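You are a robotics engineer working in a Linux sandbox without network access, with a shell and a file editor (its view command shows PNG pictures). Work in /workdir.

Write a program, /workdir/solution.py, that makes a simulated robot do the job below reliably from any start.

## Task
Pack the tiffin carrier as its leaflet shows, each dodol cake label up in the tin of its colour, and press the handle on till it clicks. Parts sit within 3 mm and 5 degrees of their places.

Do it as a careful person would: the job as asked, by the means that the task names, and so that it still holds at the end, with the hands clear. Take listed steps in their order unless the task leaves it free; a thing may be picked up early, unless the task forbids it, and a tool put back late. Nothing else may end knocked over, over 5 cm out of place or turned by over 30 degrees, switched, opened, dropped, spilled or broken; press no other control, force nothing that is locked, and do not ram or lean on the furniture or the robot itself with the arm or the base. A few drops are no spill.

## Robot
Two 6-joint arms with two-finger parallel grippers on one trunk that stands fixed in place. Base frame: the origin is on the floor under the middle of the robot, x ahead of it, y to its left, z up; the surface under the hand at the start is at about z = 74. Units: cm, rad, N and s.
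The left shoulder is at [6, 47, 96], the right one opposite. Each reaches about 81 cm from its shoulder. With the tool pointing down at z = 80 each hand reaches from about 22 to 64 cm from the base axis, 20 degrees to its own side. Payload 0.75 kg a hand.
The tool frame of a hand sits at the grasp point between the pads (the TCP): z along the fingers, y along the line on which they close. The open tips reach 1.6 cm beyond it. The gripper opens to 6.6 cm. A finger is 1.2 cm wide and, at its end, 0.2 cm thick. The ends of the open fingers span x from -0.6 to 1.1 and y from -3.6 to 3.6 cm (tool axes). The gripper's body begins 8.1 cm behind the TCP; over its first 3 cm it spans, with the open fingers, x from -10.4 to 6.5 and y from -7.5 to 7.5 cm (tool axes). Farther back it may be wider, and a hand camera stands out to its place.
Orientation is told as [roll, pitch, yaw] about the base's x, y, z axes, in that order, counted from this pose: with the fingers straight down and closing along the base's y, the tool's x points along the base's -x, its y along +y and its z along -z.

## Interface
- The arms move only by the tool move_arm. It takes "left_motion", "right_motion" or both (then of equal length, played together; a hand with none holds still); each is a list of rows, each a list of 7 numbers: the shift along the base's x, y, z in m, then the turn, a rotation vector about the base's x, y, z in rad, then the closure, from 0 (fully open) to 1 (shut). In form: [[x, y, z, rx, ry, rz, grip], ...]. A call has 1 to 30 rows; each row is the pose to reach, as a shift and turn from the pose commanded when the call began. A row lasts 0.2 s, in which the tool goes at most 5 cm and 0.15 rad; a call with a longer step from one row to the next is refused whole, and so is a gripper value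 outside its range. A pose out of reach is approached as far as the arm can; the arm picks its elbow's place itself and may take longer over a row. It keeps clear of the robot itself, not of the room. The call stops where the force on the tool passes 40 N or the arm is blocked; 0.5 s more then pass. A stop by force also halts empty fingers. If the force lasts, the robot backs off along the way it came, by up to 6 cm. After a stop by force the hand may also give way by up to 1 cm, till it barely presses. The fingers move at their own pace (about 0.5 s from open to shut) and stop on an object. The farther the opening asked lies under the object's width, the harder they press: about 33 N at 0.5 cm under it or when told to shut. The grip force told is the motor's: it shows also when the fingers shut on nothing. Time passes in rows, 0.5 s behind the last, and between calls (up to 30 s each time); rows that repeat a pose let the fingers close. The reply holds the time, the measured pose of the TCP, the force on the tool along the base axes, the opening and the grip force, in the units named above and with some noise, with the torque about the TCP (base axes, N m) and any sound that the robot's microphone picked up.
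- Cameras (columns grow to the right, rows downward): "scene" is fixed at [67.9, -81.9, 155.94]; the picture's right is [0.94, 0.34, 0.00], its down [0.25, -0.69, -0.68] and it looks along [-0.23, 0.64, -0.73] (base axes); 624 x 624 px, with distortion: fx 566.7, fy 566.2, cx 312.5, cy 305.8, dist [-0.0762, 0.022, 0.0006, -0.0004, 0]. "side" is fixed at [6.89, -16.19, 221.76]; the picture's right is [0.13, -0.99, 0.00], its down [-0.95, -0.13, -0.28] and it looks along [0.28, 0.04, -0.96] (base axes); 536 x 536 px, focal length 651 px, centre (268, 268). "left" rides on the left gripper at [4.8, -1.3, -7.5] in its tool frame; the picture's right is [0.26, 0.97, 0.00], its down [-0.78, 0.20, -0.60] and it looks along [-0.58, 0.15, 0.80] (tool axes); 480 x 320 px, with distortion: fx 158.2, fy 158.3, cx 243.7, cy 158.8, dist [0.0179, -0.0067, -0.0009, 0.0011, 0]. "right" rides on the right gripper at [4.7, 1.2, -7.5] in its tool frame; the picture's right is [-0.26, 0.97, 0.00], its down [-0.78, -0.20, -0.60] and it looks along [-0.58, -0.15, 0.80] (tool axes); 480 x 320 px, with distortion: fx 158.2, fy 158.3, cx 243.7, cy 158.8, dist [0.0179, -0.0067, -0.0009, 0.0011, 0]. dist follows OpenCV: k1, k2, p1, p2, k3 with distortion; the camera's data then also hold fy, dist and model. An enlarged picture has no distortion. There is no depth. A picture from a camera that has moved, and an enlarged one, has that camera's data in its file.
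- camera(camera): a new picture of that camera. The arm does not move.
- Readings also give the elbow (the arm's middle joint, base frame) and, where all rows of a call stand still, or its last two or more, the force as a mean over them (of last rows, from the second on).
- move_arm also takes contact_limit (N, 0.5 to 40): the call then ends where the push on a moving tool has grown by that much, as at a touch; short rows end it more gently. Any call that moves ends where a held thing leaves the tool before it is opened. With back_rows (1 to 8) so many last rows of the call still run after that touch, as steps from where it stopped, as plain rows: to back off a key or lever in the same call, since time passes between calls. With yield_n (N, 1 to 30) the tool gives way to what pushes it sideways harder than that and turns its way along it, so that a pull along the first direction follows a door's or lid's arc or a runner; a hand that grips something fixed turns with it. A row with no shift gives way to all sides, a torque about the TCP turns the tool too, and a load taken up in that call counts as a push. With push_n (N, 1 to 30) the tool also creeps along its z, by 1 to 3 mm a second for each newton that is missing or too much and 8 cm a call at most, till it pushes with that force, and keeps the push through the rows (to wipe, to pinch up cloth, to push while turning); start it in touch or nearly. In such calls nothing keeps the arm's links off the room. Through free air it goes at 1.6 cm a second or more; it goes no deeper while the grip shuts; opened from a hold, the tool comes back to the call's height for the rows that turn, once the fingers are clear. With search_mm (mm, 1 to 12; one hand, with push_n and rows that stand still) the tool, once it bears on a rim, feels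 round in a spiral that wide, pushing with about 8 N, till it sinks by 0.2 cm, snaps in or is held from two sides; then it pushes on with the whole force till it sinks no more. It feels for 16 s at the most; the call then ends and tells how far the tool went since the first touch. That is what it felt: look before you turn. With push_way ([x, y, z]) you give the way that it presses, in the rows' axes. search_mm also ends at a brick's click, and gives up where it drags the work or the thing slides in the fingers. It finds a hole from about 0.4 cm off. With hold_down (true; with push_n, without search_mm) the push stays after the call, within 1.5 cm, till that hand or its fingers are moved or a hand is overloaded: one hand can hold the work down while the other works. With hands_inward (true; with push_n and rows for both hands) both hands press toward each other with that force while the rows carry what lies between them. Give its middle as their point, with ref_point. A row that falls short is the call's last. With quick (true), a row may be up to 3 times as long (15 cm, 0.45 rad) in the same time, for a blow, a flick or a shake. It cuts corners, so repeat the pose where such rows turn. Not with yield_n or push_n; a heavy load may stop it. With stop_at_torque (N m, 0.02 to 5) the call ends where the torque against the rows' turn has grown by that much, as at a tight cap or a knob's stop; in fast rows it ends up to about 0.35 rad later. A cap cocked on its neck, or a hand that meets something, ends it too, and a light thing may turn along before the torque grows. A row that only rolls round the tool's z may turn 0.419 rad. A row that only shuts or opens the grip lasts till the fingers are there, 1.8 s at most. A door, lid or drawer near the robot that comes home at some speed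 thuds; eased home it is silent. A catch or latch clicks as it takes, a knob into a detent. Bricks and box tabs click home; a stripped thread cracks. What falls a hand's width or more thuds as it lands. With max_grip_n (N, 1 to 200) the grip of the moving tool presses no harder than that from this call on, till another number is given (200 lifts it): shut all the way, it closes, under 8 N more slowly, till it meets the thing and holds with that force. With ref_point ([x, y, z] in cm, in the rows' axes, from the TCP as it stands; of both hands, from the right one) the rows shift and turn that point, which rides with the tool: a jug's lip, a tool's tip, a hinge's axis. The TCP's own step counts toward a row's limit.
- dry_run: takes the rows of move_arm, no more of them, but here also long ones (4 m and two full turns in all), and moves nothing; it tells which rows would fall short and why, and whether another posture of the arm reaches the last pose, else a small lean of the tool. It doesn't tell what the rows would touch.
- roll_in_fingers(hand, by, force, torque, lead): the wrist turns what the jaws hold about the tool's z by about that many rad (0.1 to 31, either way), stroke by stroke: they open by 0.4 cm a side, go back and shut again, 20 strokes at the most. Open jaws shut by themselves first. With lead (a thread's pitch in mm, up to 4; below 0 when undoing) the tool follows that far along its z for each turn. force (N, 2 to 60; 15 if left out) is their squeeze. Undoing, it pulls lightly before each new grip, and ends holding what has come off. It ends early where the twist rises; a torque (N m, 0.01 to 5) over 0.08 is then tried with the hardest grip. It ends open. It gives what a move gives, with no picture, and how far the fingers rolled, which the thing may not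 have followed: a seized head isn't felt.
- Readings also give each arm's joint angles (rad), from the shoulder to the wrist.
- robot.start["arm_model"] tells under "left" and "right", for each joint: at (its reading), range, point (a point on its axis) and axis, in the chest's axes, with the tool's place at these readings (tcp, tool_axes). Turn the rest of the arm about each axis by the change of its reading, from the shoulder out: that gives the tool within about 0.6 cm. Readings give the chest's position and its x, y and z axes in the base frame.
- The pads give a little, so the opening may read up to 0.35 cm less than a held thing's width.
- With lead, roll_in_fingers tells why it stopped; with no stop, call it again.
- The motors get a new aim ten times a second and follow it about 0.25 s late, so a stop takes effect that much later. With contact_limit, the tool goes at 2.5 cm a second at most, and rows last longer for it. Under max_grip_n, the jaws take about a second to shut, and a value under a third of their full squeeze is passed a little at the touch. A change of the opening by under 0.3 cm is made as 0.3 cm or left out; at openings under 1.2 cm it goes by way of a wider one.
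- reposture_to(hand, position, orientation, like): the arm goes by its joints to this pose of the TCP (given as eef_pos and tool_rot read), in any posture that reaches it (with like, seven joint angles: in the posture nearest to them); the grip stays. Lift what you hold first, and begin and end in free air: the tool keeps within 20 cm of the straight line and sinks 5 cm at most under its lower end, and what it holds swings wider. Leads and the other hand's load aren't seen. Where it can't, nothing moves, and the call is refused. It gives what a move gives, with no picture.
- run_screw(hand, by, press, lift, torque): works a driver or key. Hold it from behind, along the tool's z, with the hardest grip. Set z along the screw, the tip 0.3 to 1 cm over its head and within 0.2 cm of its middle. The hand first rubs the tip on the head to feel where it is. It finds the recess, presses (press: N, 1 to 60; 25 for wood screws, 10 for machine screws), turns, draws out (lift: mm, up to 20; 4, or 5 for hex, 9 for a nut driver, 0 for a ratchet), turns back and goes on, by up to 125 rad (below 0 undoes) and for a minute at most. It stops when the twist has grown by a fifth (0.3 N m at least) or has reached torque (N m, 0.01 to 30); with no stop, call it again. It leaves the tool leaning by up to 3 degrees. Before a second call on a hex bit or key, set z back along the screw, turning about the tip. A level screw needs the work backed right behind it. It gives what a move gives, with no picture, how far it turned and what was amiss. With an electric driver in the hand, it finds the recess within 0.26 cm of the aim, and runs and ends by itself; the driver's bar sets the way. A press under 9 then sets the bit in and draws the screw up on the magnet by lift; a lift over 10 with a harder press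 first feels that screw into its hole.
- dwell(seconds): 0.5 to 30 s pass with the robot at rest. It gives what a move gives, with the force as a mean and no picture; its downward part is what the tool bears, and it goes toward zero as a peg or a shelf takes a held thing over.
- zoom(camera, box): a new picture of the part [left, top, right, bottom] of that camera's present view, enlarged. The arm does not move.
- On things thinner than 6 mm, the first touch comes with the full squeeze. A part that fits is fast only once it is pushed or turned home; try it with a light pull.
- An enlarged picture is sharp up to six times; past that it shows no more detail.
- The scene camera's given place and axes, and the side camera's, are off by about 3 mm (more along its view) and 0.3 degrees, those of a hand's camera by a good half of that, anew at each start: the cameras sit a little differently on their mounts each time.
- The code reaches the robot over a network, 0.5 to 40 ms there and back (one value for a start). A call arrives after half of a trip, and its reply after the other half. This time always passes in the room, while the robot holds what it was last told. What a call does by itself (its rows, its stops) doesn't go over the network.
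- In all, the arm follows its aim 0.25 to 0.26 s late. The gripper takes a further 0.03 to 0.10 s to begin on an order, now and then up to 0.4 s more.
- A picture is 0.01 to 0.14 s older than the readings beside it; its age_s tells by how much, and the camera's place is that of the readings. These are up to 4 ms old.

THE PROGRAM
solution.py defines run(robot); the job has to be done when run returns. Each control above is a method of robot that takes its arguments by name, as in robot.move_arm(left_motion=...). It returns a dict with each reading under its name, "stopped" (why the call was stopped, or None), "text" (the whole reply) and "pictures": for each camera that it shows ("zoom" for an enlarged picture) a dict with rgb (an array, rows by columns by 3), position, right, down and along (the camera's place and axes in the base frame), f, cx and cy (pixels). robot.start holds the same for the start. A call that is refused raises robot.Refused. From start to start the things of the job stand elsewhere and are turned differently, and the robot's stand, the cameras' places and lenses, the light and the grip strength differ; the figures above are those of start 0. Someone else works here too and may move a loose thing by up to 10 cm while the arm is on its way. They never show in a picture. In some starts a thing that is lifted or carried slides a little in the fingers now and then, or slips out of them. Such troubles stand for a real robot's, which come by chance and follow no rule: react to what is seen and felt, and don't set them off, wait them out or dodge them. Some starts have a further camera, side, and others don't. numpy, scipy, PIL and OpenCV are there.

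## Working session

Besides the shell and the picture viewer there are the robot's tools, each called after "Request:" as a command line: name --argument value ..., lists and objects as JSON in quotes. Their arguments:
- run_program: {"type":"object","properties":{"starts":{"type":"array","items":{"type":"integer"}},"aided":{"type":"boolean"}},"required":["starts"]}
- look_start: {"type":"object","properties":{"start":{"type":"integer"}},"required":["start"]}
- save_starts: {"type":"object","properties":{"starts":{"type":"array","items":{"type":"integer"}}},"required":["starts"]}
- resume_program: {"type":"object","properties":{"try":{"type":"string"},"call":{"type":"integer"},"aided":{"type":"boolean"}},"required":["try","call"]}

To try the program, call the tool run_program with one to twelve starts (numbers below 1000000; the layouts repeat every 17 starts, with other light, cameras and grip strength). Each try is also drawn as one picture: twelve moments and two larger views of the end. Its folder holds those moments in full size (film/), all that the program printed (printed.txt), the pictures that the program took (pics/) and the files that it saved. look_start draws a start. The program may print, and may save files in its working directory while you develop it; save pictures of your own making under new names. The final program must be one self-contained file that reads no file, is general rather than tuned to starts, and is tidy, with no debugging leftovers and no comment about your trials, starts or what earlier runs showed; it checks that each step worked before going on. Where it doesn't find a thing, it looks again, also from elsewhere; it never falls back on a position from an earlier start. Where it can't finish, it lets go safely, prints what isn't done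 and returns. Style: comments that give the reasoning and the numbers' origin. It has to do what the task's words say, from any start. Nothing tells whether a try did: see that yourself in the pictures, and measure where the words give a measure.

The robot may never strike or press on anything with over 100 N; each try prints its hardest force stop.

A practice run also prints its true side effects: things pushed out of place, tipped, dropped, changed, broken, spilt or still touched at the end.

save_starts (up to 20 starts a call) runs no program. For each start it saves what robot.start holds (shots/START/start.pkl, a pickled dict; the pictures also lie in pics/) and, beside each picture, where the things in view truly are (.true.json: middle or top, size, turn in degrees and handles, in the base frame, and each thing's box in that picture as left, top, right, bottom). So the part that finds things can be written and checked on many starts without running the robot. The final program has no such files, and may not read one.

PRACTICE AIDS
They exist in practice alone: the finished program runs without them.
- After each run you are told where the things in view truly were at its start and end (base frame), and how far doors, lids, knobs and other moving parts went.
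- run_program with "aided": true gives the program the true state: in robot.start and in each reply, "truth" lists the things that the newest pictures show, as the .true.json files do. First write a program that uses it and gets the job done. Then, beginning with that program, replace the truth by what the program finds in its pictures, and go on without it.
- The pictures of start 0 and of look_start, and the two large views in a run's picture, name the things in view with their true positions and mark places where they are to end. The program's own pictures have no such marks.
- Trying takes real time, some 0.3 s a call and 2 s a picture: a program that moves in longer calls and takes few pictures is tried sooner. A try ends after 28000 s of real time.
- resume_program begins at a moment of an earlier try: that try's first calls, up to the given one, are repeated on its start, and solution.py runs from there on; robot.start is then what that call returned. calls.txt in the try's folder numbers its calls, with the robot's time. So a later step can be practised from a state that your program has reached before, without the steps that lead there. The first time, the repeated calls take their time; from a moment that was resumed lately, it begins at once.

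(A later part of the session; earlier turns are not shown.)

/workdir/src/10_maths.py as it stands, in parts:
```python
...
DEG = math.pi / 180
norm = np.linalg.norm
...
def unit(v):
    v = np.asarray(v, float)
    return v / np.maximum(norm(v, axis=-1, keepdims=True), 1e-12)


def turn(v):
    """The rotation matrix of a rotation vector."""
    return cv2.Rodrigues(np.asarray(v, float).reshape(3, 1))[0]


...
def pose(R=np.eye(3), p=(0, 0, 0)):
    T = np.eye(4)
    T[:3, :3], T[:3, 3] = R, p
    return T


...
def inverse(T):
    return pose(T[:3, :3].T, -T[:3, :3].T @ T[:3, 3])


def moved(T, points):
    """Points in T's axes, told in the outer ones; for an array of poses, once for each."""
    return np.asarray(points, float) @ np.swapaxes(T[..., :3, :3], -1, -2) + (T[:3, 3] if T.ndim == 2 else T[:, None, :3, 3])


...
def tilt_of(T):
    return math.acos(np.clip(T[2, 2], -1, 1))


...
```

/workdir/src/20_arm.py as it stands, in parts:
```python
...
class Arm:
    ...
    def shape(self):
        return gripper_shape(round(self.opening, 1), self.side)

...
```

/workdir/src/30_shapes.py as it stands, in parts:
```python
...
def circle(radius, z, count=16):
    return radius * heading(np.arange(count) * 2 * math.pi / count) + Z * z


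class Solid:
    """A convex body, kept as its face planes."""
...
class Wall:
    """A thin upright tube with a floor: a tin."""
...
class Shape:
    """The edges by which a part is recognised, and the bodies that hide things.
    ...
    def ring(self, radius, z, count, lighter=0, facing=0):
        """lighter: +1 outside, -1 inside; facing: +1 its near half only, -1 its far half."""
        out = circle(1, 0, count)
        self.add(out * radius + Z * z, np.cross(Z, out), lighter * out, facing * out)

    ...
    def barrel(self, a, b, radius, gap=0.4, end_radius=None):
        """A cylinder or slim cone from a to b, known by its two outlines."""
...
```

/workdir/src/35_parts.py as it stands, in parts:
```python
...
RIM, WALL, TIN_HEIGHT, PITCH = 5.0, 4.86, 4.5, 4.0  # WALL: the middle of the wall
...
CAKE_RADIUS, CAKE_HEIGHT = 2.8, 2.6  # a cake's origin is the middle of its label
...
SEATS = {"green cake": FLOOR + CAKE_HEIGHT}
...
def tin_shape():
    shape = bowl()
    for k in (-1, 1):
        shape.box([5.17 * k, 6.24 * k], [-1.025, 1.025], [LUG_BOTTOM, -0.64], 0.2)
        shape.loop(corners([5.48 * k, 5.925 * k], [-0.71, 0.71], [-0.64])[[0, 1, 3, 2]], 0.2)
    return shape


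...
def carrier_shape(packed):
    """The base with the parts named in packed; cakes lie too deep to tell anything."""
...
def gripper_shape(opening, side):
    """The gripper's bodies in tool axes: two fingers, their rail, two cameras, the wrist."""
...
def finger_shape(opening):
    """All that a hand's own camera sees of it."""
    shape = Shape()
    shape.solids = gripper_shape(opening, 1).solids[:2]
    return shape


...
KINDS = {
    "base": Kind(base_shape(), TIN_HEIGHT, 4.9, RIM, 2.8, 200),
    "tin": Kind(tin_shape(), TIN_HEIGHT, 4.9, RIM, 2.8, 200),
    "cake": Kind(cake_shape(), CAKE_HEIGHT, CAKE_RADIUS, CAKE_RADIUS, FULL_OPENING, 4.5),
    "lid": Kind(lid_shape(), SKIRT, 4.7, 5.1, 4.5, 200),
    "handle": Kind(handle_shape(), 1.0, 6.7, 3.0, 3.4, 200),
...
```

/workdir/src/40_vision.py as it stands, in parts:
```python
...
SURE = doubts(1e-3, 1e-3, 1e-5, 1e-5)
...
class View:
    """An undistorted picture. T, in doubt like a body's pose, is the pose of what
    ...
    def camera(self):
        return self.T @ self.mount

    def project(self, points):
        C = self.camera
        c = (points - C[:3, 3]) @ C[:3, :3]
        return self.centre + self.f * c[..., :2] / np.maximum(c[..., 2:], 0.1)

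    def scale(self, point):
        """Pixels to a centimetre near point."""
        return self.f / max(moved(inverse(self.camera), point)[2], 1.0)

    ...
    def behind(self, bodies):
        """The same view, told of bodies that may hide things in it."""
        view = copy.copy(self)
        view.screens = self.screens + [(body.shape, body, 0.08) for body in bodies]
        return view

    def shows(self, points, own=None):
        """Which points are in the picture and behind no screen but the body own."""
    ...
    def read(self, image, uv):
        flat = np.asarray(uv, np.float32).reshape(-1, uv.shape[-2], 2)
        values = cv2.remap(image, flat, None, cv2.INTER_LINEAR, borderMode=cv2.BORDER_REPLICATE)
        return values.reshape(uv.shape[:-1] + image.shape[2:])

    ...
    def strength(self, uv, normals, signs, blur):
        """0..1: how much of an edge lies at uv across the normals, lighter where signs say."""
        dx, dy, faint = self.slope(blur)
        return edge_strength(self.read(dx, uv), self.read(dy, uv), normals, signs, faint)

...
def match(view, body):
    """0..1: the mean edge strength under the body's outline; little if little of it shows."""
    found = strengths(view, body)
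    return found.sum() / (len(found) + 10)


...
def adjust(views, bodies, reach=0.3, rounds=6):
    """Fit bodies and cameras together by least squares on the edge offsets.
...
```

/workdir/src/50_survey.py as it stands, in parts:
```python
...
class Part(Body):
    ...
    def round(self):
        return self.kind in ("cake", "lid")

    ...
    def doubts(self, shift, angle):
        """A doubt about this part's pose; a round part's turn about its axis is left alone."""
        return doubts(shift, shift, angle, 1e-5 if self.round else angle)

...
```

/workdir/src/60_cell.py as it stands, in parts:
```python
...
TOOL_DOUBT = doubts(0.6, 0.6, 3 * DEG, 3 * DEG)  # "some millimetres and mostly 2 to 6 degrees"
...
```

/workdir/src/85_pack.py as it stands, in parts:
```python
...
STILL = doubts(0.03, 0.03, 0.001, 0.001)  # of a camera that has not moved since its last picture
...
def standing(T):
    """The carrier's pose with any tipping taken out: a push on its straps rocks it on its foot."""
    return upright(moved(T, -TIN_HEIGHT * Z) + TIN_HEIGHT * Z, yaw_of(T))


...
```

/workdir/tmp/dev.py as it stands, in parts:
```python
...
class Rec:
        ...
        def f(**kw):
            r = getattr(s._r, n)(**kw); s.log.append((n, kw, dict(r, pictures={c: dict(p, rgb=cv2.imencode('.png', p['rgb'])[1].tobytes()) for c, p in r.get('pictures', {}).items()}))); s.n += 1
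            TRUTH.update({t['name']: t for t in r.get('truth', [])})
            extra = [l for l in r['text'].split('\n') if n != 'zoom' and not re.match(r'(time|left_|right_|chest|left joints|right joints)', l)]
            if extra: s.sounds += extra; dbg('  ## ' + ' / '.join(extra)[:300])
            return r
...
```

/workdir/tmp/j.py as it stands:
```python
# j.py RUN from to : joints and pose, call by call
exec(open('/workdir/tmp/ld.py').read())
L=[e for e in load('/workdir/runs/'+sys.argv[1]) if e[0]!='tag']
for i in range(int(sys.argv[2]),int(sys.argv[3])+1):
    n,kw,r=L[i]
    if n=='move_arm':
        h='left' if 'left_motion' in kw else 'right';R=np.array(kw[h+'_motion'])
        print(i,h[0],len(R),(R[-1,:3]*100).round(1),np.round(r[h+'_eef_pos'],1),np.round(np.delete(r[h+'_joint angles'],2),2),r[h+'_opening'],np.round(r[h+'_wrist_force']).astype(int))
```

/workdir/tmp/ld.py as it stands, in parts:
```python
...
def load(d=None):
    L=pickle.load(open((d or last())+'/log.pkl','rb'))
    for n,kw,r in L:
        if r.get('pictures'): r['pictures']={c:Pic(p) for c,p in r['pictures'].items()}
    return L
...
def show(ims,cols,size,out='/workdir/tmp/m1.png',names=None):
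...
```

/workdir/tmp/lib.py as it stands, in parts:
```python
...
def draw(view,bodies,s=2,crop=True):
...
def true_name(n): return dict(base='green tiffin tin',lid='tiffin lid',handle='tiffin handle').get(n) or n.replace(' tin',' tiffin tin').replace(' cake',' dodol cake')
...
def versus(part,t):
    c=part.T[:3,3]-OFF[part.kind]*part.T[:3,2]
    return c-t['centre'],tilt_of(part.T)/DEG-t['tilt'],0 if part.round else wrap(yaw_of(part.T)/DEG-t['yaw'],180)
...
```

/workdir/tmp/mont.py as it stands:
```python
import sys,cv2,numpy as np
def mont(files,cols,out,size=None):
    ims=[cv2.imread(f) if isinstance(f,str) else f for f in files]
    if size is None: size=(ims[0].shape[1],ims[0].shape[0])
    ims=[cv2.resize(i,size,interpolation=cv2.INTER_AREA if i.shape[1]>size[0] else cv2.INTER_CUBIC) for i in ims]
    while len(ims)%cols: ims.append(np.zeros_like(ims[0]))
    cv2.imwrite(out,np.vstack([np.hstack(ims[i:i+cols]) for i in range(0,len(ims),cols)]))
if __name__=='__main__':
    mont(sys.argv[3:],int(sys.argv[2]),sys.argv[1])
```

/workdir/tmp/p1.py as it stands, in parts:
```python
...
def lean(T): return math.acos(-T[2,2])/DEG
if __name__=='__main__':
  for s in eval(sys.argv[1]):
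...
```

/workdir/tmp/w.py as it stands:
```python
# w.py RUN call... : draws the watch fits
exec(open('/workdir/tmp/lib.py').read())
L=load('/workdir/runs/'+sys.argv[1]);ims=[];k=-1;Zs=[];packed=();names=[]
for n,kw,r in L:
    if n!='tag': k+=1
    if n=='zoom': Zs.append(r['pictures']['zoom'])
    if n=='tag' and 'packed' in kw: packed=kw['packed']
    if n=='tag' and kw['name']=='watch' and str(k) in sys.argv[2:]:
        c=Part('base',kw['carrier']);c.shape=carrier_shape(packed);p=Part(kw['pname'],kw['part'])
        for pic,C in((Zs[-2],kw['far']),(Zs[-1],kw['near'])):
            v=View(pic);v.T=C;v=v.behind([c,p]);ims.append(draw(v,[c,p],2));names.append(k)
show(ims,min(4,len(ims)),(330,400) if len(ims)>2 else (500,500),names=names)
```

View /workdir/tmp/m1.png

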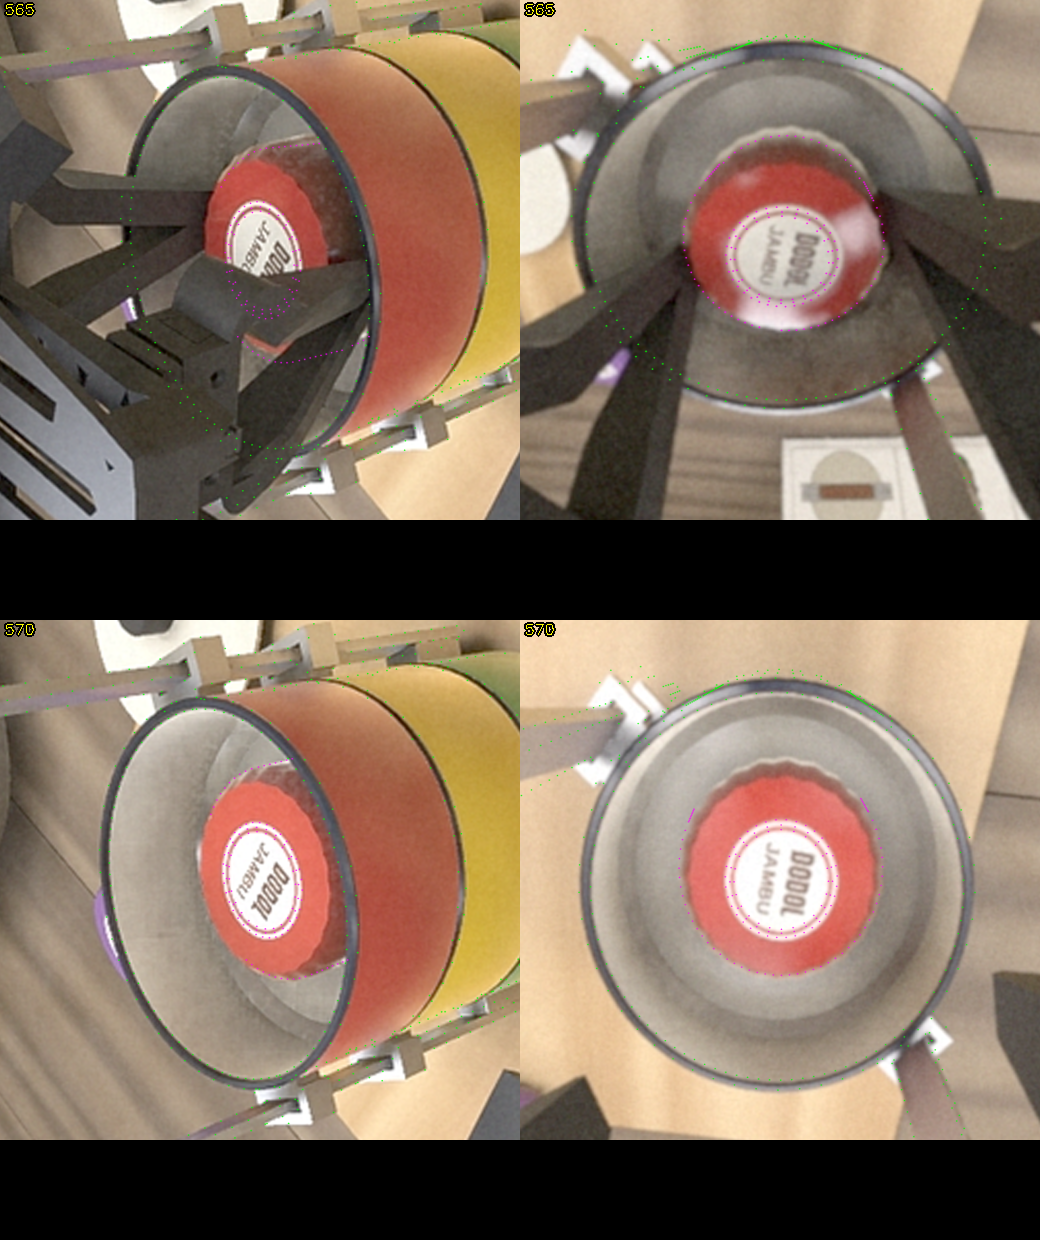

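```bash
cd /workdir; cat tmp/ld.py tmp/par.sh; cat > tmp/mk.py <<'E'
# mk.py RUN... : collects the watches into tmp/W/*.pkl
exec(open('/workdir/tmp/lib.py').read());import os
os.makedirs('/workdir/tmp/W',exist_ok=True)
for run in sys.argv[1:]:
    L=load('/workdir/runs/'+run);k=-1;Zs=[];packed=();out=[];o=6.6;shut=False;lo=6.6
    for n,kw,r in L:
        if n!='tag': k+=1
        if n=='zoom': Zs.append(r['pictures']['zoom'])
        if n=='move_arm':
            o,lo=r['right_opening'],r['left_opening'];last=r
            if 'right_motion' in kw: shut=kw['right_motion'][-1][6]==1
        if n=='tag' and 'packed' in kw: packed=kw['packed']
        if n=='tag' and kw['name']=='watch':
            out.append(dict(kw,run=run,call=k,packed=packed,pics=Zs[-2:],o=o,lo=lo,shut=shut,t=kw['truth'][true_name(kw['pname'])],u=kw['truth'][true_name('base')]))
    pickle.dump(out,open(f'/workdir/tmp/W/{run}.pkl','wb'))
E
python tmp/mk.py 013_start{101,103,104,105,106,107,108,109}; du -sh tmp/W
cat > tmp/wl.py <<'E'
exec(open('/workdir/tmp/lib.py').read());import time,os
def watches(runs,test):
    for run in runs:
        for w in pickle.load(open(f'/workdir/tmp/W/{run}.pkl','rb')):
            w['h']=w['part'][2,3]-w['carrier'][2,3]-SEATS[w['pname']]
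            if test(w): yield w
def setup(w):
    c=Part('base',w['carrier']);c.shape=carrier_shape(w['packed']);p=Part(w['pname'],w['part'])
    far=View(w['pics'][0],STILL,None);far.T=far.prior=w['far'];far.mount=np.eye(4)
    near=View(w['pics'][1],TOOL_DOUBT/2,None);near.T=near.prior=w['tool'];near.mount=inverse(w['tool'])@w['near']
    near.screens.append((finger_shape(round(w['o'],1)),None,.15))
    far,near=far.behind([c,p]),near.behind([c,p]);far.screens.append((gripper_shape(round(w['o'],1),-1),near,.2))
    c.prior,c.doubt=standing(c.T),doubts(.3,.05,.5*DEG,2*DEG);p.prior,p.doubt=p.T,p.doubts(.6,4*DEG)
    return far,near,c,p
def err(w,c,p):
    return versus(p,w['t'])[0]-versus(c,w['u'])[0]
E
cat > tmp/x1.py <<'E'
exec(open('/workdir/tmp/wl.py').read())
rng=np.random.default_rng(0);R=[]
for w in list(watches(sys.argv[1:],lambda w:'cake' in w['pname'] and w['shut'] and w['h']<.6))[::2]:
    far,near,c,p=free=setup(w);start=[k.T for k in free];F=[]
    hub=moved(c.T,Z*PITCH*sum(n.endswith('tin') for n in w['packed']))
    for i in range(16):
        for k,T in zip(free,start): k.T=T
        if i:
            Rr=turn(rng.normal(size=3)*[.05,.05,.02]);A=pose(Rr,hub-Rr@hub+rng.normal(size=3)*.08)
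            near.T=A@near.T;p.T=A@p.T;p.T=pose(start[3][:3,:3]@turn(rng.normal(size=3)*[.04,.04,0]),p.T[:3,3])
        adjust([far,near],[c,p],.25)
        F.append((sum(match(v,b) for v in(far,near) for b in(c,p)),match(near,c),err(w,c,p),tilt_of(p.T)/DEG))
    b=max(F,key=lambda f:f[0]);R.append([norm(F[0][2][:2]),norm(b[2][:2])])
    if max(R[-1])>.2: print(w['run'][-3:],w['call'],'%.2f %.2f'%F[0][:2],F[0][2].round(2),'t%.0f'%F[0][3],'-> %.2f %.2f'%b[:2],b[2].round(2),'t%.0f/%d'%(b[3],w['t']['tilt']))
print(len(R),np.sqrt((np.array(R)**2).mean(0)).round(3))
E
time (python tmp/x1.py 013_start{101,103,104,105} & python tmp/x1.py 013_start{106,107,108,109}; wait)
```

```text
import pickle,glob,sys,cv2,numpy as np
sys.path.insert(0,'/workdir/tmp')
from mont import mont
np.set_printoptions(suppress=True,linewidth=200,precision=2)
def last(): return sorted(glob.glob('/workdir/runs/*'))[-1]
class Pic(dict):
    def __getitem__(s,k):
        v=dict.__getitem__(s,k)
        return cv2.imdecode(np.frombuffer(v,np.uint8),1) if isinstance(v,bytes) else v
def load(d=None):
    L=pickle.load(open((d or last())+'/log.pkl','rb'))
    for n,kw,r in L:
        if r.get('pictures'): r['pictures']={c:Pic(p) for c,p in r['pictures'].items()}
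    return L
def tagged(L):
    out={}
    for i,(n,kw,r) in enumerate(L):
        if n=='tag' and i+1<len(L) and L[i+1][2].get('pictures'): out[kw['name']]=list(L[i+1][2]['pictures'].values())[0]
    return out
def show(ims,cols,size,out='/workdir/tmp/m1.png',names=None):
    res=[]
    for k,im in enumerate(ims):
        s=min(size[0]/im.shape[1],size[1]/im.shape[0]);a=cv2.resize(im[...,::-1],None,fx=s,fy=s,interpolation=cv2.INTER_CUBIC if s>1 else cv2.INTER_AREA)
        b=np.zeros((size[1],size[0],3),np.uint8);b[:a.shape[0],:a.shape[1]]=a[:size[1],:size[0]]
        if names: cv2.putText(b,str(names[k]),(4,14),0,.5,(0,0,0),3);cv2.putText(b,str(names[k]),(4,14),0,.5,(0,255,255),1)
        res.append(b)
    mont(res,cols,out)
#!/bin/bash
# par.sh script run... : two at a time
cd /workdir; export OMP_NUM_THREADS=1 OPENBLAS_NUM_THREADS=1; s=$1; shift
printf '%s\n' "$@" | xargs -P2 -I{} sh -c "python tmp/$s {} > tmp/o_{}.txt 2>&1"
for r in "$@"; do echo "== $r"; cat tmp/o_$r.txt | tr -s ' '; rm tmp/o_$r.txt; done
272M	tmp/W
101 198 2.19 0.66 [ 0.12 -0.23 -0.23] t5 -> 2.22 0.66 [ 0.1  -0.22 -0.15] t5/0
103 443 2.06 0.56 [ 0.18 -0.22 -0.11] t5 -> 2.13 0.61 [ 0.17 -0.13 -0.07] t5/1
104 357 1.96 0.52 [0.14 0.05 0.03] t2 -> 2.00 0.56 [ 0.17 -0.13 -0.13] t3/1
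104 500 1.97 0.52 [0.03 0.22 0.08] t2 -> 1.98 0.53 [0.06 0.23 0.05] t3/2
105 207 1.93 0.59 [ 0.28 -0.05 -0.07] t6 -> 1.96 0.59 [0.12 0.04 0.1 ] t5/1
105 500 2.04 0.56 [ 0.3  -0.11  0.  ] t5 -> 2.05 0.56 [ 0.29 -0.11  0.01] t5/1
105 525 2.07 0.54 [ 0.34 -0.06  0.02] t7 -> 2.10 0.56 [ 0.32 -0.05  0.03] t7/2
105 562 2.01 0.52 [ 0.36 -0.13 -0.05] t5 -> 2.07 0.54 [ 0.27 -0.06  0.05] t4/2
105 594 2.02 0.52 [ 0.38 -0.03 -0.01] t5 -> 2.04 0.52 [ 0.36 -0.01  0.02] t5/2
15 [0.25 0.23]
107 382 1.86 0.44 [ 0.16 -0.13 -0.14] t5 -> 1.87 0.45 [ 0.14 -0.13 -0.15] t5/6
107 391 1.85 0.41 [ 0.08 -0.28 -0.1 ] t5 -> 1.85 0.42 [ 0.09 -0.36 -0.1 ] t6/7
107 403 1.82 0.40 [ 0.16 -0.43 -0.22] t5 -> 1.82 0.40 [ 0.16 -0.43 -0.22] t5/8
107 687 2.19 0.59 [-0.07  0.19 -0.08] t6 -> 2.21 0.59 [-0.07  0.17 -0.07] t6/1
107 848 2.03 0.54 [ 0.27  0.11 -0.07] t4 -> 2.03 0.54 [ 0.27  0.11 -0.07] t4/2
109 498 1.78 0.41 [ 0.12 -0.13 -0.06] t2 -> 1.80 0.43 [ 0.14 -0.16 -0.07] t2/2
18 [0.19 0.2 ]
real	0m18.835s
user	0m32.984s
sys	0m0.132s
```

```bash
cd /workdir; cat > tmp/x2.py <<'E'
exec(open('/workdir/tmp/wl.py').read())
ims=[];N=[]
for a in sys.argv[1:]:
    run,call=a.split('@')
    for w in watches(['013_start'+run],lambda w:w['call']==int(call)):
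        far,near,c,p=setup(w);im=draw(near,[c,p],3,False);u=near.project(p.T[:3,3])*3;r_=7.5*near.scale(p.T[:3,3])*3
        ims.append(im[max(0,int(u[1]-r_*.75)):int(u[1]+r_*.6),max(0,int(u[0]-r_)):int(u[0]+r_)]);N.append(a)
show(ims,2,(660,450),names=N)
E
python tmp/x2.py 105@594 101@198 107@848 104@500
```

```text
(no output)
```

View /workdir/tmp/m1.png

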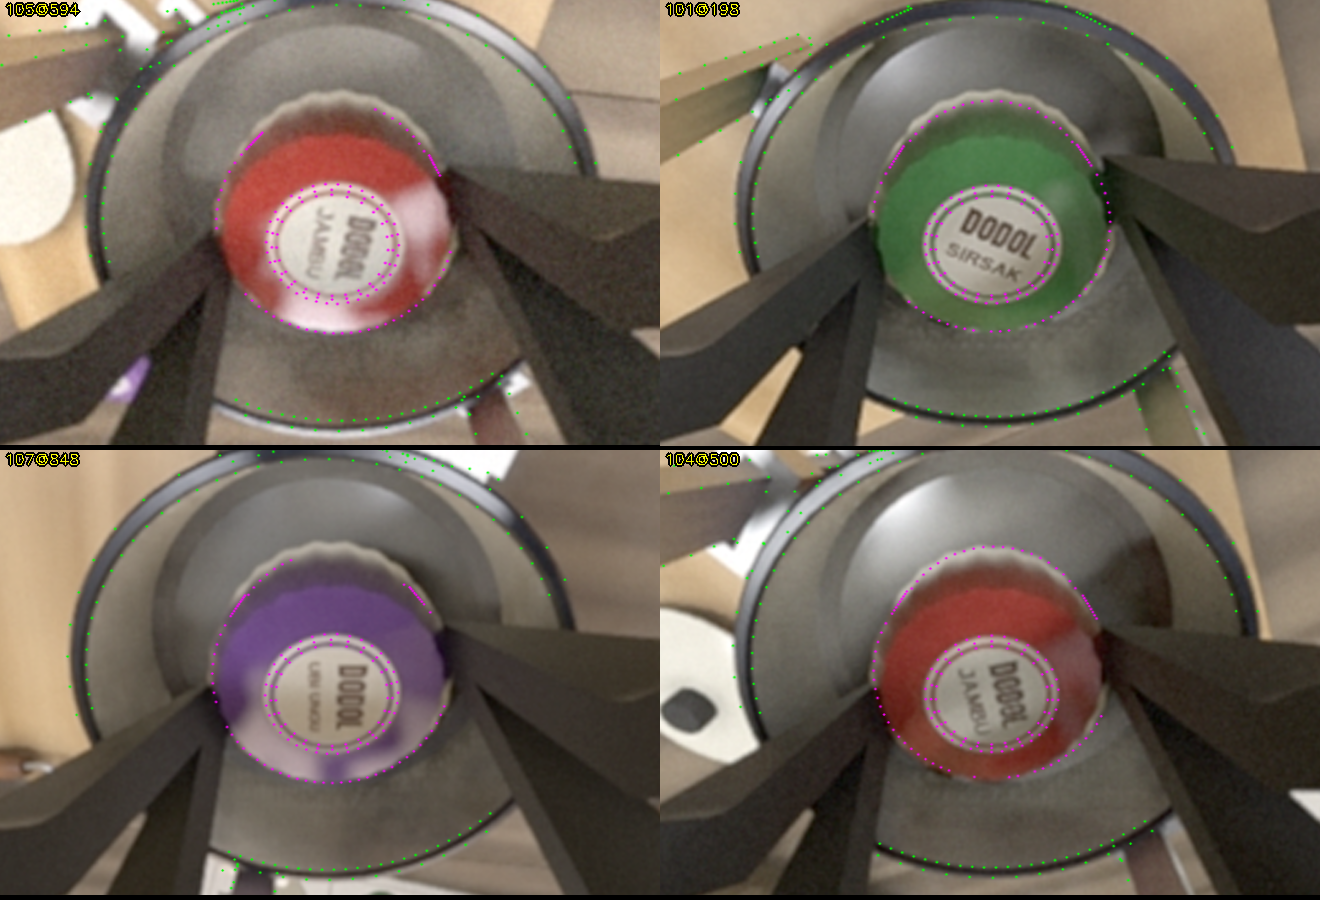

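```bash
cd /workdir; cat > tmp/x3.py <<'E'
exec(open('/workdir/tmp/wl.py').read())
R=[]
for run in sys.argv[1:]:
    W=list(watches([run],lambda w:'cake' in w['pname']))
    for a,b in zip(W,W[1:]):
        if a['shut'] and not b['shut']:
            d=lambda w:np.array(w['t']['centre'])-w['u']['centre']
            R.append([*(d(b)-d(a)),a['t']['tilt'],a['u']['tilt']])
R=np.array(R);print(len(R),'mean',R.mean(0),'rms',np.sqrt((R**2).mean(0)))
print(R[norm(R[:,:2],axis=1)>.15])
E
python tmp/x3.py 013_start{101,103,104,105,106,107,108,109}; python - <<'E'
exec(open('/workdir/tmp/lib.py').read())
L=load('/workdir/runs/013_start108');print([t for t in L[0][2]['truth'] if 'cake' in t['name']][0])
E
```

```text
43 mean [-0.   -0.02 -0.34  1.42  0.  ] rms [0.1  0.1  0.39 2.02 0.  ]
[[-0.3 -0.2 -0.6  0.   0. ]
 [ 0.2 -0.3 -0.6  1.   0. ]
 [-0.2  0.  -0.5  2.   0. ]
 [-0.2  0.1 -0.3  1.   0. ]
 [ 0.1 -0.2 -0.4  1.   0. ]
 [ 0.1 -0.2 -0.4  8.   0. ]
 [ 0.2 -0.2 -0.7  1.   0. ]
 [ 0.2  0.1 -0.7  1.   0. ]]
{'name': 'green dodol cake', 'centre': [30.9, -20.8, 76.1], 'size': [5.6, 5.6, 2.6], 'yaw': 103.0, 'tilt': 0, 'foot_top_z': [74.8, 77.4]}
```

```bash
cd /workdir; cat > tmp/x4.py <<'E'
exec(open('/workdir/tmp/wl.py').read())
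import multiprocessing as mp
runs=['013_start%d'%s for s in (101,103,104,105,106,107,108,109)]
W=list(watches(runs,lambda w:'cake' in w['pname'] and w['h']<.6))
H=[w for w in W if w['shut']][::2];P=[w for w in W if not w['shut']][::2]
def variant(v):
    global bowl
    def bowl():
        s=Shape();s.ring(4.765,0,90,-1,1);s.ring(4.765,-.16,90,-1,-1)
        if 'o' not in v: s.ring(5.015,0,48,1,-1)
        if 'O' in v: s.ring(5.015,0,48,0,-1)
        if 'F' in v: s.ring(*v['F'],90,0,0)
        s.ring(5.015,-.11,48,0,1);s.ring(4.94,-3.92,36,0,1);s.barrel([0,0,-3.92],[0,0,-.3],4.94);s.solids.append(Wall(WALL,-TIN_HEIGHT,-.05));return s
    s=Shape();s.ring(1.505,0,36,-1);s.ring(1.38,0,24,1);s.ring(1.27,0,24,-1);s.ring(2.78,-.46,72,0,-1)
    if 'b' not in v: s.ring(2.72,-CAKE_HEIGHT,72,v.get('p',0),1)
    if 'i' in v: s.ring(2.8,v['i'],72,1,1)
    s.barrel([0,0,-2.4],[0,0,-.5],2.78,.2);s.solids.append(Solid(np.vstack([circle(2.7,-2.55),circle(2.7,-.45),circle(2.45,0)])))
    KINDS['cake']=KINDS['cake']._replace(shape=s);KINDS['tin']=KINDS['tin']._replace(shape=tin_shape());carrier_shape.cache_clear()
    out=[]
    for S in (H,P):
        rng=np.random.default_rng(0);R=[]
        for w in S:
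            far,near,c,p=free=setup(w);p.T=pose(np.eye(3),moved(p.T,-0*Z));p.prior=p.T;p.doubt=p.doubts(.6,v.get('t',4)*DEG)
            if not w['shut'] and 'flat' in v: p.T[2,3]=c.T[2,3]+SEATS[p.name];p.doubt[2:5]=.03,.2*DEG,.2*DEG
            start=[k.T for k in free];F=[];hub=moved(c.T,Z*PITCH*sum(n.endswith('tin') for n in w['packed']))
            for i in range(5):
                for k,T in zip(free,start): k.T=T
                if i:
                    Rr=turn(rng.normal(size=3)*[.03,.03,.01]);A=pose(Rr,hub-Rr@hub+rng.normal(size=3)*.06);near.T=A@near.T;p.T=pose(np.eye(3),(A@p.T)[:3,3])
                adjust([far,near],[c,p],.25)
                e=err(w,c,p);F.append((sum(match(u,b) for u in(far,near) for b in(c,p)),*e,tilt_of(p.T)/DEG,w['t']['tilt']))
            R.append(max(F)[1:])
        R=np.array(R);R=R[R[:,4]<5];e=norm(R[:,:2],axis=1)
        out.append('n%d mean %s rms %.3f max %.2f z %.2f tilt %.1f'%(len(R),R[:,:3].mean(0).round(2),np.sqrt((e**2).mean()),e.max(),np.sqrt((R[:,2]**2).mean()),R[:,3].mean()))
    return '%-44s %s | %s'%(v,*out)
if __name__=='__main__':
    with mp.Pool(2) as pool:
        for r in pool.imap(variant,eval(sys.argv[1])): print(r.replace("'",""),flush=True)
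E
export OMP_NUM_THREADS=1 OPENBLAS_NUM_THREADS=1; time python tmp/x4.py "[{},dict(t=1.5),dict(b=1),dict(b=1,t=1.5),dict(o=1),dict(o=1,b=1,t=1.5,flat=1),dict(p=-1),dict(p=-1,i=-2.1),dict(o=1,O=1,t=1.5),dict(o=1,p=-1,t=1.5,flat=1)]"
```

```text
{}                                           n29 mean [ 0.06 -0.01  0.04] rms 0.157 max 0.29 z 0.12 tilt 1.6 | n30 mean [ 0.08 -0.01  0.01] rms 0.114 max 0.20 z 0.04 tilt 1.9
{t: 1.5}                                   n29 mean [ 0.03 -0.01  0.06] rms 0.136 max 0.24 z 0.11 tilt 0.4 | n30 mean [0.07 0.   0.03] rms 0.104 max 0.19 z 0.05 tilt 0.7
{b: 1}                                     n29 mean [ 0.06 -0.01  0.05] rms 0.140 max 0.29 z 0.09 tilt 1.8 | n30 mean [ 0.08 -0.01  0.01] rms 0.113 max 0.20 z 0.04 tilt 1.8
{b: 1, t: 1.5}                           n29 mean [ 0.03 -0.01  0.07] rms 0.119 max 0.23 z 0.11 tilt 0.4 | n30 mean [0.07 0.   0.03] rms 0.104 max 0.19 z 0.05 tilt 0.7
{o: 1}                                     n29 mean [ 0.06 -0.01  0.02] rms 0.157 max 0.34 z 0.12 tilt 1.6 | n30 mean [ 0.07 -0.01  0.02] rms 0.107 max 0.20 z 0.04 tilt 1.7
{o: 1, b: 1, t: 1.5, flat: 1}        n29 mean [ 0.03 -0.01  0.06] rms 0.122 max 0.21 z 0.09 tilt 0.5 | n30 mean [ 0.06 -0.   -0.04] rms 0.101 max 0.18 z 0.04 tilt 0.0
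{p: -1}                                    n29 mean [0.01 0.02 0.1 ] rms 0.116 max 0.24 z 0.11 tilt 1.3 | n30 mean [ 0.08 -0.01  0.01] rms 0.113 max 0.20 z 0.04 tilt 1.8
{p: -1, i: -2.1}                         n29 mean [ 0.07 -0.02  0.01] rms 0.178 max 0.38 z 0.13 tilt 1.7 | n30 mean [ 0.08 -0.    0.  ] rms 0.129 max 0.24 z 0.04 tilt 2.3
{o: 1, O: 1, t: 1.5}                   n29 mean [ 0.03 -0.01  0.07] rms 0.140 max 0.28 z 0.11 tilt 0.5 | n30 mean [0.07 0.   0.03] rms 0.102 max 0.19 z 0.05 tilt 0.7
{o: 1, p: -1, t: 1.5, flat: 1}       n29 mean [0.01 0.01 0.09] rms 0.103 max 0.24 z 0.12 tilt 0.4 | n30 mean [ 0.06 -0.   -0.04] rms 0.101 max 0.18 z 0.04 tilt 0.0
real	1m34.261s
user	3m5.631s
sys	0m0.933s
```

```bash
cd /workdir; cat > tmp/x5.py <<'E'
exec(open('/workdir/tmp/wl.py').read())
runs=['013_start%d'%s for s in (101,103,104,105,106,107,108,109)]
# mean edge strength (signed: + lighter outside) over (r,z) for near and far half, near camera
W=list(watches(runs,lambda w:'cake' in w['pname'] and (not w['shut'] or w['h']<3)))[::3]
rs=np.arange(3.8,5.3,.025);zs=np.arange(-4.4,-3.2,.025);M={}
for w in W:
    far,near,c,p=setup(w);top=PITCH*sum(n.endswith('tin') for n in w['packed'])
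    for vn,v in(('far',far),('near',near)):
        out=circle(1,0,60);eye=moved(inverse(c.T),v.camera[:3,3]);A=np.zeros((len(zs),len(rs)));
        ref=moved(c.T,out*4.4+Z*(top-3.9));ok=v.shows(ref)
        if ok.sum()<5: continue
        o=out[ok];P=moved(c.T,(rs[None,:,None,None]*o+(zs[:,None,None,None]+top)*Z).reshape(-1,3)).reshape(len(zs)*len(rs),len(o),3)
        uv=v.project(P);t=unit(v.project(P+.01*np.cross(Z,o)@c.T[:3,:3].T)-uv);n=t[...,::-1]*[1,-1]
        s=v.strength(uv,n,np.zeros(uv.shape[:2]),1.).mean(1).reshape(len(zs),len(rs));M.setdefault((vn,w['shut']),[]).append(s)
ims=[cv2.applyColorMap((np.clip(np.mean(m,0)/.6,0,1)*255).astype(np.uint8),cv2.COLORMAP_JET)[::-1,:,::-1] for k,m in sorted(M.items())]
show(ims,4,(300,245),names=sorted(M))
S=sum(np.mean(m,0) for m in M.values())/4;i,j=np.unravel_index(S[:,:40].argmax(),S[:,:40].shape);print(zs[i],rs[j],S[i,j])
E
python tmp/x5.py
```

```text
-3.4999999999999876 4.724999999999996 0.4084626878448598
```

View /workdir/tmp/m1.png

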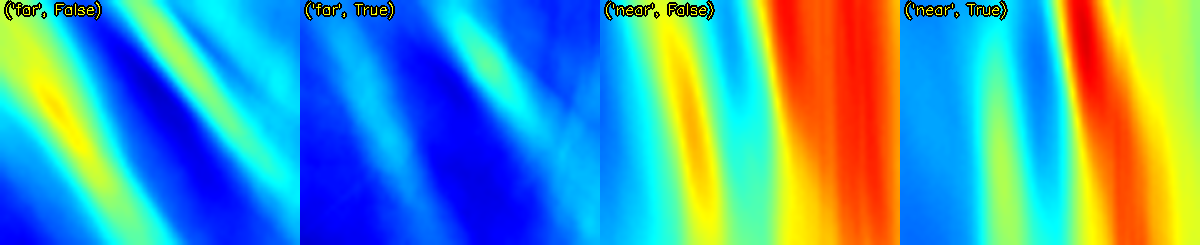

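```bash
cd /workdir; sed -i "s/        if 'F' in v: s.ring(\*v\['F'\],90,0,0)/        if 'F' in v: s.ring(4.72,-3.5,v['F'],v.get('q',0),0)\n        if 'G' in v: s.ring(4.29,-4.05,v['G'],0,0)/" tmp/x4.py; export OMP_NUM_THREADS=1 OPENBLAS_NUM_THREADS=1; python tmp/x4.py "[dict(p=-1,t=2),dict(p=-1,t=2,F=72),dict(p=-1,t=2,F=72,q=1),dict(p=-1,t=2,F=72,G=72),dict(p=-1,t=2,F=72,G=72,o=1,flat=1),dict(t=2,F=72,G=72),dict(t=2,F=72,G=72,b=1),dict(p=-1,t=4,F=72,G=72)]"
```

```text
{p: -1, t: 2}                            n29 mean [0.01 0.01 0.09] rms 0.114 max 0.22 z 0.11 tilt 0.7 | n30 mean [ 0.07 -0.    0.02] rms 0.107 max 0.19 z 0.05 tilt 1.0
{p: -1, t: 2, F: 72}                   n29 mean [0.01 0.01 0.1 ] rms 0.113 max 0.24 z 0.11 tilt 0.7 | n30 mean [ 0.07 -0.    0.02] rms 0.107 max 0.20 z 0.04 tilt 1.0
{p: -1, t: 2, F: 72, q: 1}           n29 mean [0.01 0.01 0.1 ] rms 0.113 max 0.24 z 0.11 tilt 0.7 | n30 mean [ 0.07 -0.    0.02] rms 0.103 max 0.20 z 0.04 tilt 1.0
{p: -1, t: 2, F: 72, G: 72}          n29 mean [0.01 0.01 0.1 ] rms 0.112 max 0.24 z 0.11 tilt 0.7 | n30 mean [ 0.07 -0.    0.02] rms 0.107 max 0.20 z 0.04 tilt 1.0
{p: -1, t: 2, F: 72, G: 72, o: 1, flat: 1} n29 mean [0.   0.02 0.1 ] rms 0.100 max 0.24 z 0.12 tilt 0.7 | n30 mean [ 0.06 -0.   -0.04] rms 0.101 max 0.18 z 0.04 tilt 0.0
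{t: 2, F: 72, G: 72}                   n29 mean [ 0.03 -0.01  0.07] rms 0.136 max 0.27 z 0.11 tilt 0.7 | n30 mean [ 0.07 -0.    0.02] rms 0.107 max 0.20 z 0.04 tilt 1.0
{t: 2, F: 72, G: 72, b: 1}           n29 mean [ 0.04 -0.01  0.06] rms 0.130 max 0.26 z 0.10 tilt 0.7 | n30 mean [ 0.07 -0.    0.02] rms 0.107 max 0.20 z 0.04 tilt 1.0
{p: -1, t: 4, F: 72, G: 72}          n29 mean [0.01 0.02 0.1 ] rms 0.112 max 0.24 z 0.11 tilt 1.3 | n30 mean [ 0.08 -0.02  0.01] rms 0.114 max 0.21 z 0.03 tilt 1.8
```

```bash
cd /workdir; cat > tmp/x6.py <<'E'
exec(open('/workdir/tmp/wl.py').read())
runs=['013_start%d'%s for s in (101,103,104,105,106,107,108,109)]
W=list(watches(runs,lambda w:'cake' in w['pname'] and not w['shut']));R=[]
for w in W:
    far,near,c,p=setup(w);row=[]
    col=w['pname'].split()[0];own=w['truth'][col+' tiffin tin']
    row+=list((np.array(own['centre'])-w['u']['centre'])[:2])
    for v in (far,near):
        v.doubt=SURE;c.T=w['carrier'];c.prior=standing(c.T);c.doubt=doubts(.3,.3,.5*DEG,2*DEG);adjust([v],[c],.2)
        p.T=pose(c.T[:3,:3],moved(c.T,np.r_[moved(inverse(w['carrier']),w['part'][:3,3])[:2],SEATS[p.name]+.03]));p.prior=p.T;p.doubt=doubts(.5,.01,1e-4,1e-5);adjust([v],[p],.2)
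        row+=list(err(w,c,p)[:2])
    row+=list((near.camera[:3,3]-p.T[:3,3]));row.append(len(w['packed'])//2);R.append(row)
R=np.array(R)
for l in range(4): m=R[:,-1]==l;print(l,m.sum(),'tin,far,near,cam mean',R[m].mean(0)[:9],'sd',R[m].std(0)[:6])
E
python tmp/x6.py
```

```text
0 15 tin,far,near,cam mean [ 0.    0.    0.03 -0.04  0.03 -0.   -3.97  1.81 23.81] sd [0.   0.   0.07 0.04 0.06 0.04]
1 12 tin,far,near,cam mean [-0.05 -0.    0.08 -0.03  0.07  0.01 -3.59  1.17 21.11] sd [0.06 0.07 0.05 0.08 0.06 0.07]
2 19 tin,far,near,cam mean [-0.06 -0.01  0.08 -0.04  0.08 -0.01 -1.96 -1.5  17.52] sd [0.05 0.06 0.04 0.04 0.05 0.06]
3 13 tin,far,near,cam mean [-0.02 -0.03  0.05 -0.04  0.07  0.05 -4.66 -0.67 15.17] sd [0.04 0.05 0.05 0.04 0.05 0.06]
```

```bash
cd /workdir; for s in 108 109; do tail -22 runs/013_start$s/dbg.txt | grep -E "watch|press|DONE|sight|##|TROUBLE" | cut -c1-150 | tr -s ' '; done; python tmp/w.py 013_start108 $(grep watch runs/013_start108/dbg.txt | tail -2 | awk '{print $1}')
```

```text
670 TROUBLE the right arm has no clear way
677 watch [59 48 68 54] 4 dt=0.42 rel[-0.02 0.22 -0.04 t0/0 y-0]
681 sight handle 0.60 d=(-0.13 0.11 -0.04|1.8 -3.4 1.0)
683 sight handle 0.53 d=(0.27 0.03 0.02|-2.1 -1.9 -0.5)
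688 press 12 0 z=98.15 o=1.66 true[0.0 0.0 0.1 t0]
689 press 16 0 z=98.10 o=1.66 true[0.1 0.1 0.1 t0]
690 press 20 0 z=98.11 o=1.66 true[0.1 0.0 0.1 t0]
691 ## heard: snap
691 press 25 1 z=97.46 o=1.44 true[0.1 0.1 0.0 t1]
692 press 30 1 z=97.42 o=1.44 true[0.2 0.1 0.0 t1]
697 watch [54 33 56 50] 2 dt=0.44 rel[0.33 -0.13 -0.07 t0/0 y-1]
697 DONE handle [ 0.74 -0.04 8.49] true[0.0 0.0 0.0 t0]
622 watch [55 47 50 50] 4 dt=0.03 rel[-0.14 -0.19 -0.08 t1/0 y2]
628 watch [55 48 51 51] 1 dt=0.35 rel[-0.10 -0.18 -0.11 t0/0 y2]
632 sight handle 0.64 d=(0.28 0.18 0.25|2.4 -5.6 1.9)
635 sight handle 0.57 d=(-0.00 -0.11 -0.31|-1.6 -1.0 -1.1)
640 press 12 0 z=96.95 o=1.45 true[0.1 0.1 0.1 t0]
641 press 16 0 z=96.79 o=1.39 true[0.0 0.0 0.0 t0]
642 ## heard: snap
642 press 20 1 z=96.58 o=1.39 true[0.1 0.1 0.0 t1]
643 press 25 1 z=94.86 o=1.06 true[0.0 0.1 0.0 t0]
648 watch [55 41 52 56] 2 dt=0.50 rel[0.04 -0.40 -0.10 t0/0 y3]
648 DONE handle [ 0.82 -0.1 4.68] true[0.0 0.0 -0.0 t0]
```

View /workdir/tmp/m1.png

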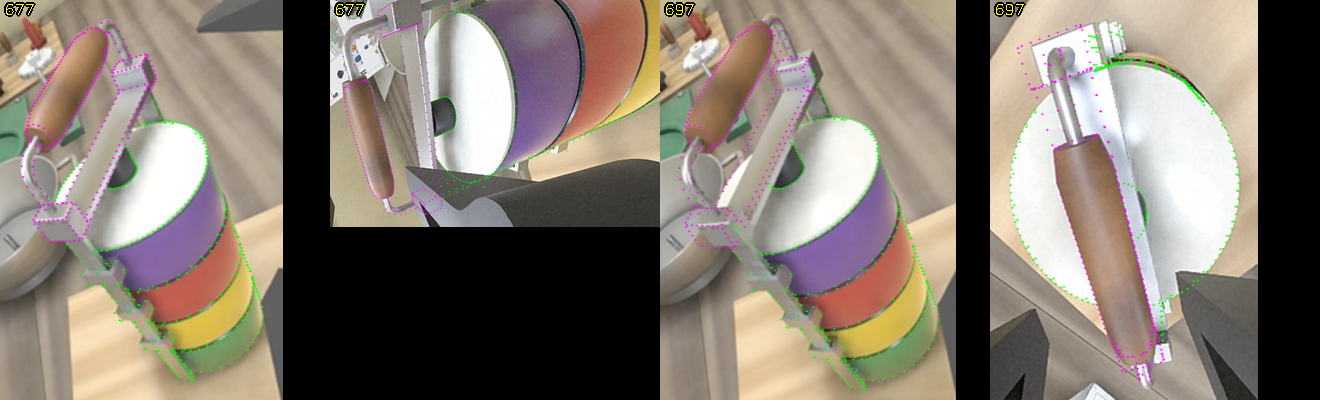

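```bash
cd /workdir; grep -h "other arm" runs/013_start*/dbg.txt | cut -c1-260 | head -5; awk '$1>=405 && $1<=422' runs/013_start101/dbg.txt | grep -vE "err=|opening|at grasp" | cut -c1-250 | tr -s ' ' | head -16; python tmp/j.py 013_start101 414 420; awk '$1>=834 && $1<=838' runs/013_start105/dbg.txt | cut -c1-200 | tr -s ' '; python tmp/j.py 013_start105 834 838;  grep -E "^ 59 " runs/013_start108/dbg.txt | cut -c1-250; python tmp/j.py 013_start108 56 60
```

```text
419   ## right hand out of reach, approached as far as the arm can: row 26 (row 26: the arm would meet the other arm; short by 1.2 cm and 0.0 rad)
420   ## right hand out of reach, approached as far as the arm can: row 10 (row 10: the arm would meet the other arm; short by 0.9 cm and 0.0 rad)
421   ## right hand out of reach, approached as far as the arm can: row 10 (row 10: the arm would meet the other arm; short by 1.1 cm and 0.0 rad)
422   ## right hand out of reach, approached as far as the arm can: row 10 (row 10: the arm would meet the other arm; short by 1.4 cm and 0.0 rad)
423   ## right hand out of reach, approached as far as the arm can: row 15 (row 15: the arm would meet the other arm; short by 1.3 cm and 0.0 rad)
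406 sight red tin 0.71 d=(0.10 -0.17 -0.09|0.4 -0.4 -3.5)
408 sight red tin 0.72 d=(0.07 0.06 -0.01|-0.5 0.1 -0.3)
415 hold red tin 0.72 d=(0.07 -0.12 0.06|0.1 -0.6 -1.3) vs[-0.7 -1.1 0.8 t1/1 y1]
415 grasp slid 0.06 swung 1
415 travel right n=25 least=2.0 ends=2.0 top=104 to [ 54. -27.5 100.6]
416 travel left n=31 least=1.5 ends=1.5 top=105 to [ 49.9 -13.5 100.9]
417 TROUBLE the left arm fell 4 cm short
418 travel right n=28 least=-1.7 ends=-1.3 top=101 to [44.6 -8.7 82.2]
419 ## right hand out of reach, approached as far as the arm can: row 26 (row 26: the arm would meet the other arm; short by 1.2 cm and 0.0 rad)
419 TROUBLE the right arm fell 7 cm short
419 travel right n=12 least=-1.7 ends=-1.4 top=87 to [44.6 -8.7 82.2]
420 ## right hand out of reach, approached as far as the arm can: row 10 (row 10: the arm would meet the other arm; short by 0.9 cm and 0.0 rad)
420 TROUBLE the right arm fell 7 cm short
420 travel right n=12 least=-1.7 ends=-1.4 top=87 to [44.6 -8.7 82.2]
421 ## right hand out of reach, approached as far as the arm can: row 10 (row 10: the arm would meet the other arm; short by 1.1 cm and 0.0 rad)
421 TROUBLE the right arm fell 7 cm short
414 r 6 [0.5 0.4 5.1] [45.2 -7.8 80.5] [ 0.78  0.91  0.98  0.02  1.27 -0.98] 0.22 [ 1  0 -6]
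416 r 27 [  9.2 -19.2  18.8] [ 55.1 -26.2  99.9] [ 0.4   0.72  0.68 -0.01  1.77  0.23] 0.22 [20  9  4]
417 l 30 [ 35.3 -31.7  -1.8] [ 46.5 -11.8 102.9] [0.81 0.82 0.81 1.04 0.72 1.85] 6.59 [-12  11  -2]
418 r 3 [ 0.2  0.1 -0.2] [ 55.  -26.2 100.8] [ 0.4   0.71  0.66 -0.01  1.78  0.23] 0.22 [-14  -6  -6]
419 r 30 [-10.7  17.5 -18.6] [ 39.4 -13.7  83.7] [ 0.76  0.58  1.49  0.07  1.1  -1.09] 0.22 [-8 -6  0]
420 r 14 [ 5.   4.9 -1.6] [ 40.1 -13.6  83.9] [ 0.76  0.57  1.48  0.04  1.09 -1.08] 0.22 [-7 -7 -1]
836 watch [58 0 61 46] 2 dt=0.96 rel[-0.09 0.15 0.00 t1/0 y-0]
836 grasp slid 0.35 swung 3
837 ## right hand out of reach, approached as far as the arm can: row 1 (row 1: the arm would meet the other arm; short by 1.2 cm and 0.017 rad)
838 ## right hand out of reach, approached as far as the arm can: row 1 (row 1: the arm would meet the other arm; short by 0.5 cm and 0.017 rad)
834 l 20 [ 28.4 -26.5  -3. ] [ 39.6  -6.9 100.9] [0.9  0.51 1.26 0.66 0.64 0.33] 6.55 [-6  7  0]
837 r 4 [0.3 0.6 2.1] [ 48.3 -22.  100.4] [ 0.95  0.6   1.6  -1.56  1.64 -2.54] 1.68 [-1 -1 -1]
838 r 4 [0.3 0.5 0.9] [ 48.3 -22.  100.4] [ 0.95  0.6   1.6  -1.56  1.64 -2.54] 1.68 [-1  0 -1]
 59 TROUBLE the right arm fell 4 cm short
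 59   travel right n=18 least=0.2 ends=0.2 top=104 to [ 11. -20. 104.]
56 r 3 [0. 0. 0.] [39.  2. 86.] [ 0.9   0.88  0.87  0.24  1.27 -0.97] 6.56 [-10 -14   1]
57 r 3 [-0.2  0.5  1.9] [38.6  2.4 86.3] [ 0.92  0.88  0.86  0.23  1.28 -0.97] 6.56 [-2 -5 -2]
59 r 6 [ 0.5  1.7 -5.7] [40.2  5.1 85.8] [ 0.91  1.05  0.55  0.26  1.39 -1.08] 6.46 [-11 -16  23]
60 r 20 [-29. -25.  19.] [ 10.  -19.9 101.3] [ 1.33 -0.25  2.    0.13  1.42  0.42] 6.56 [2 7 1]
```

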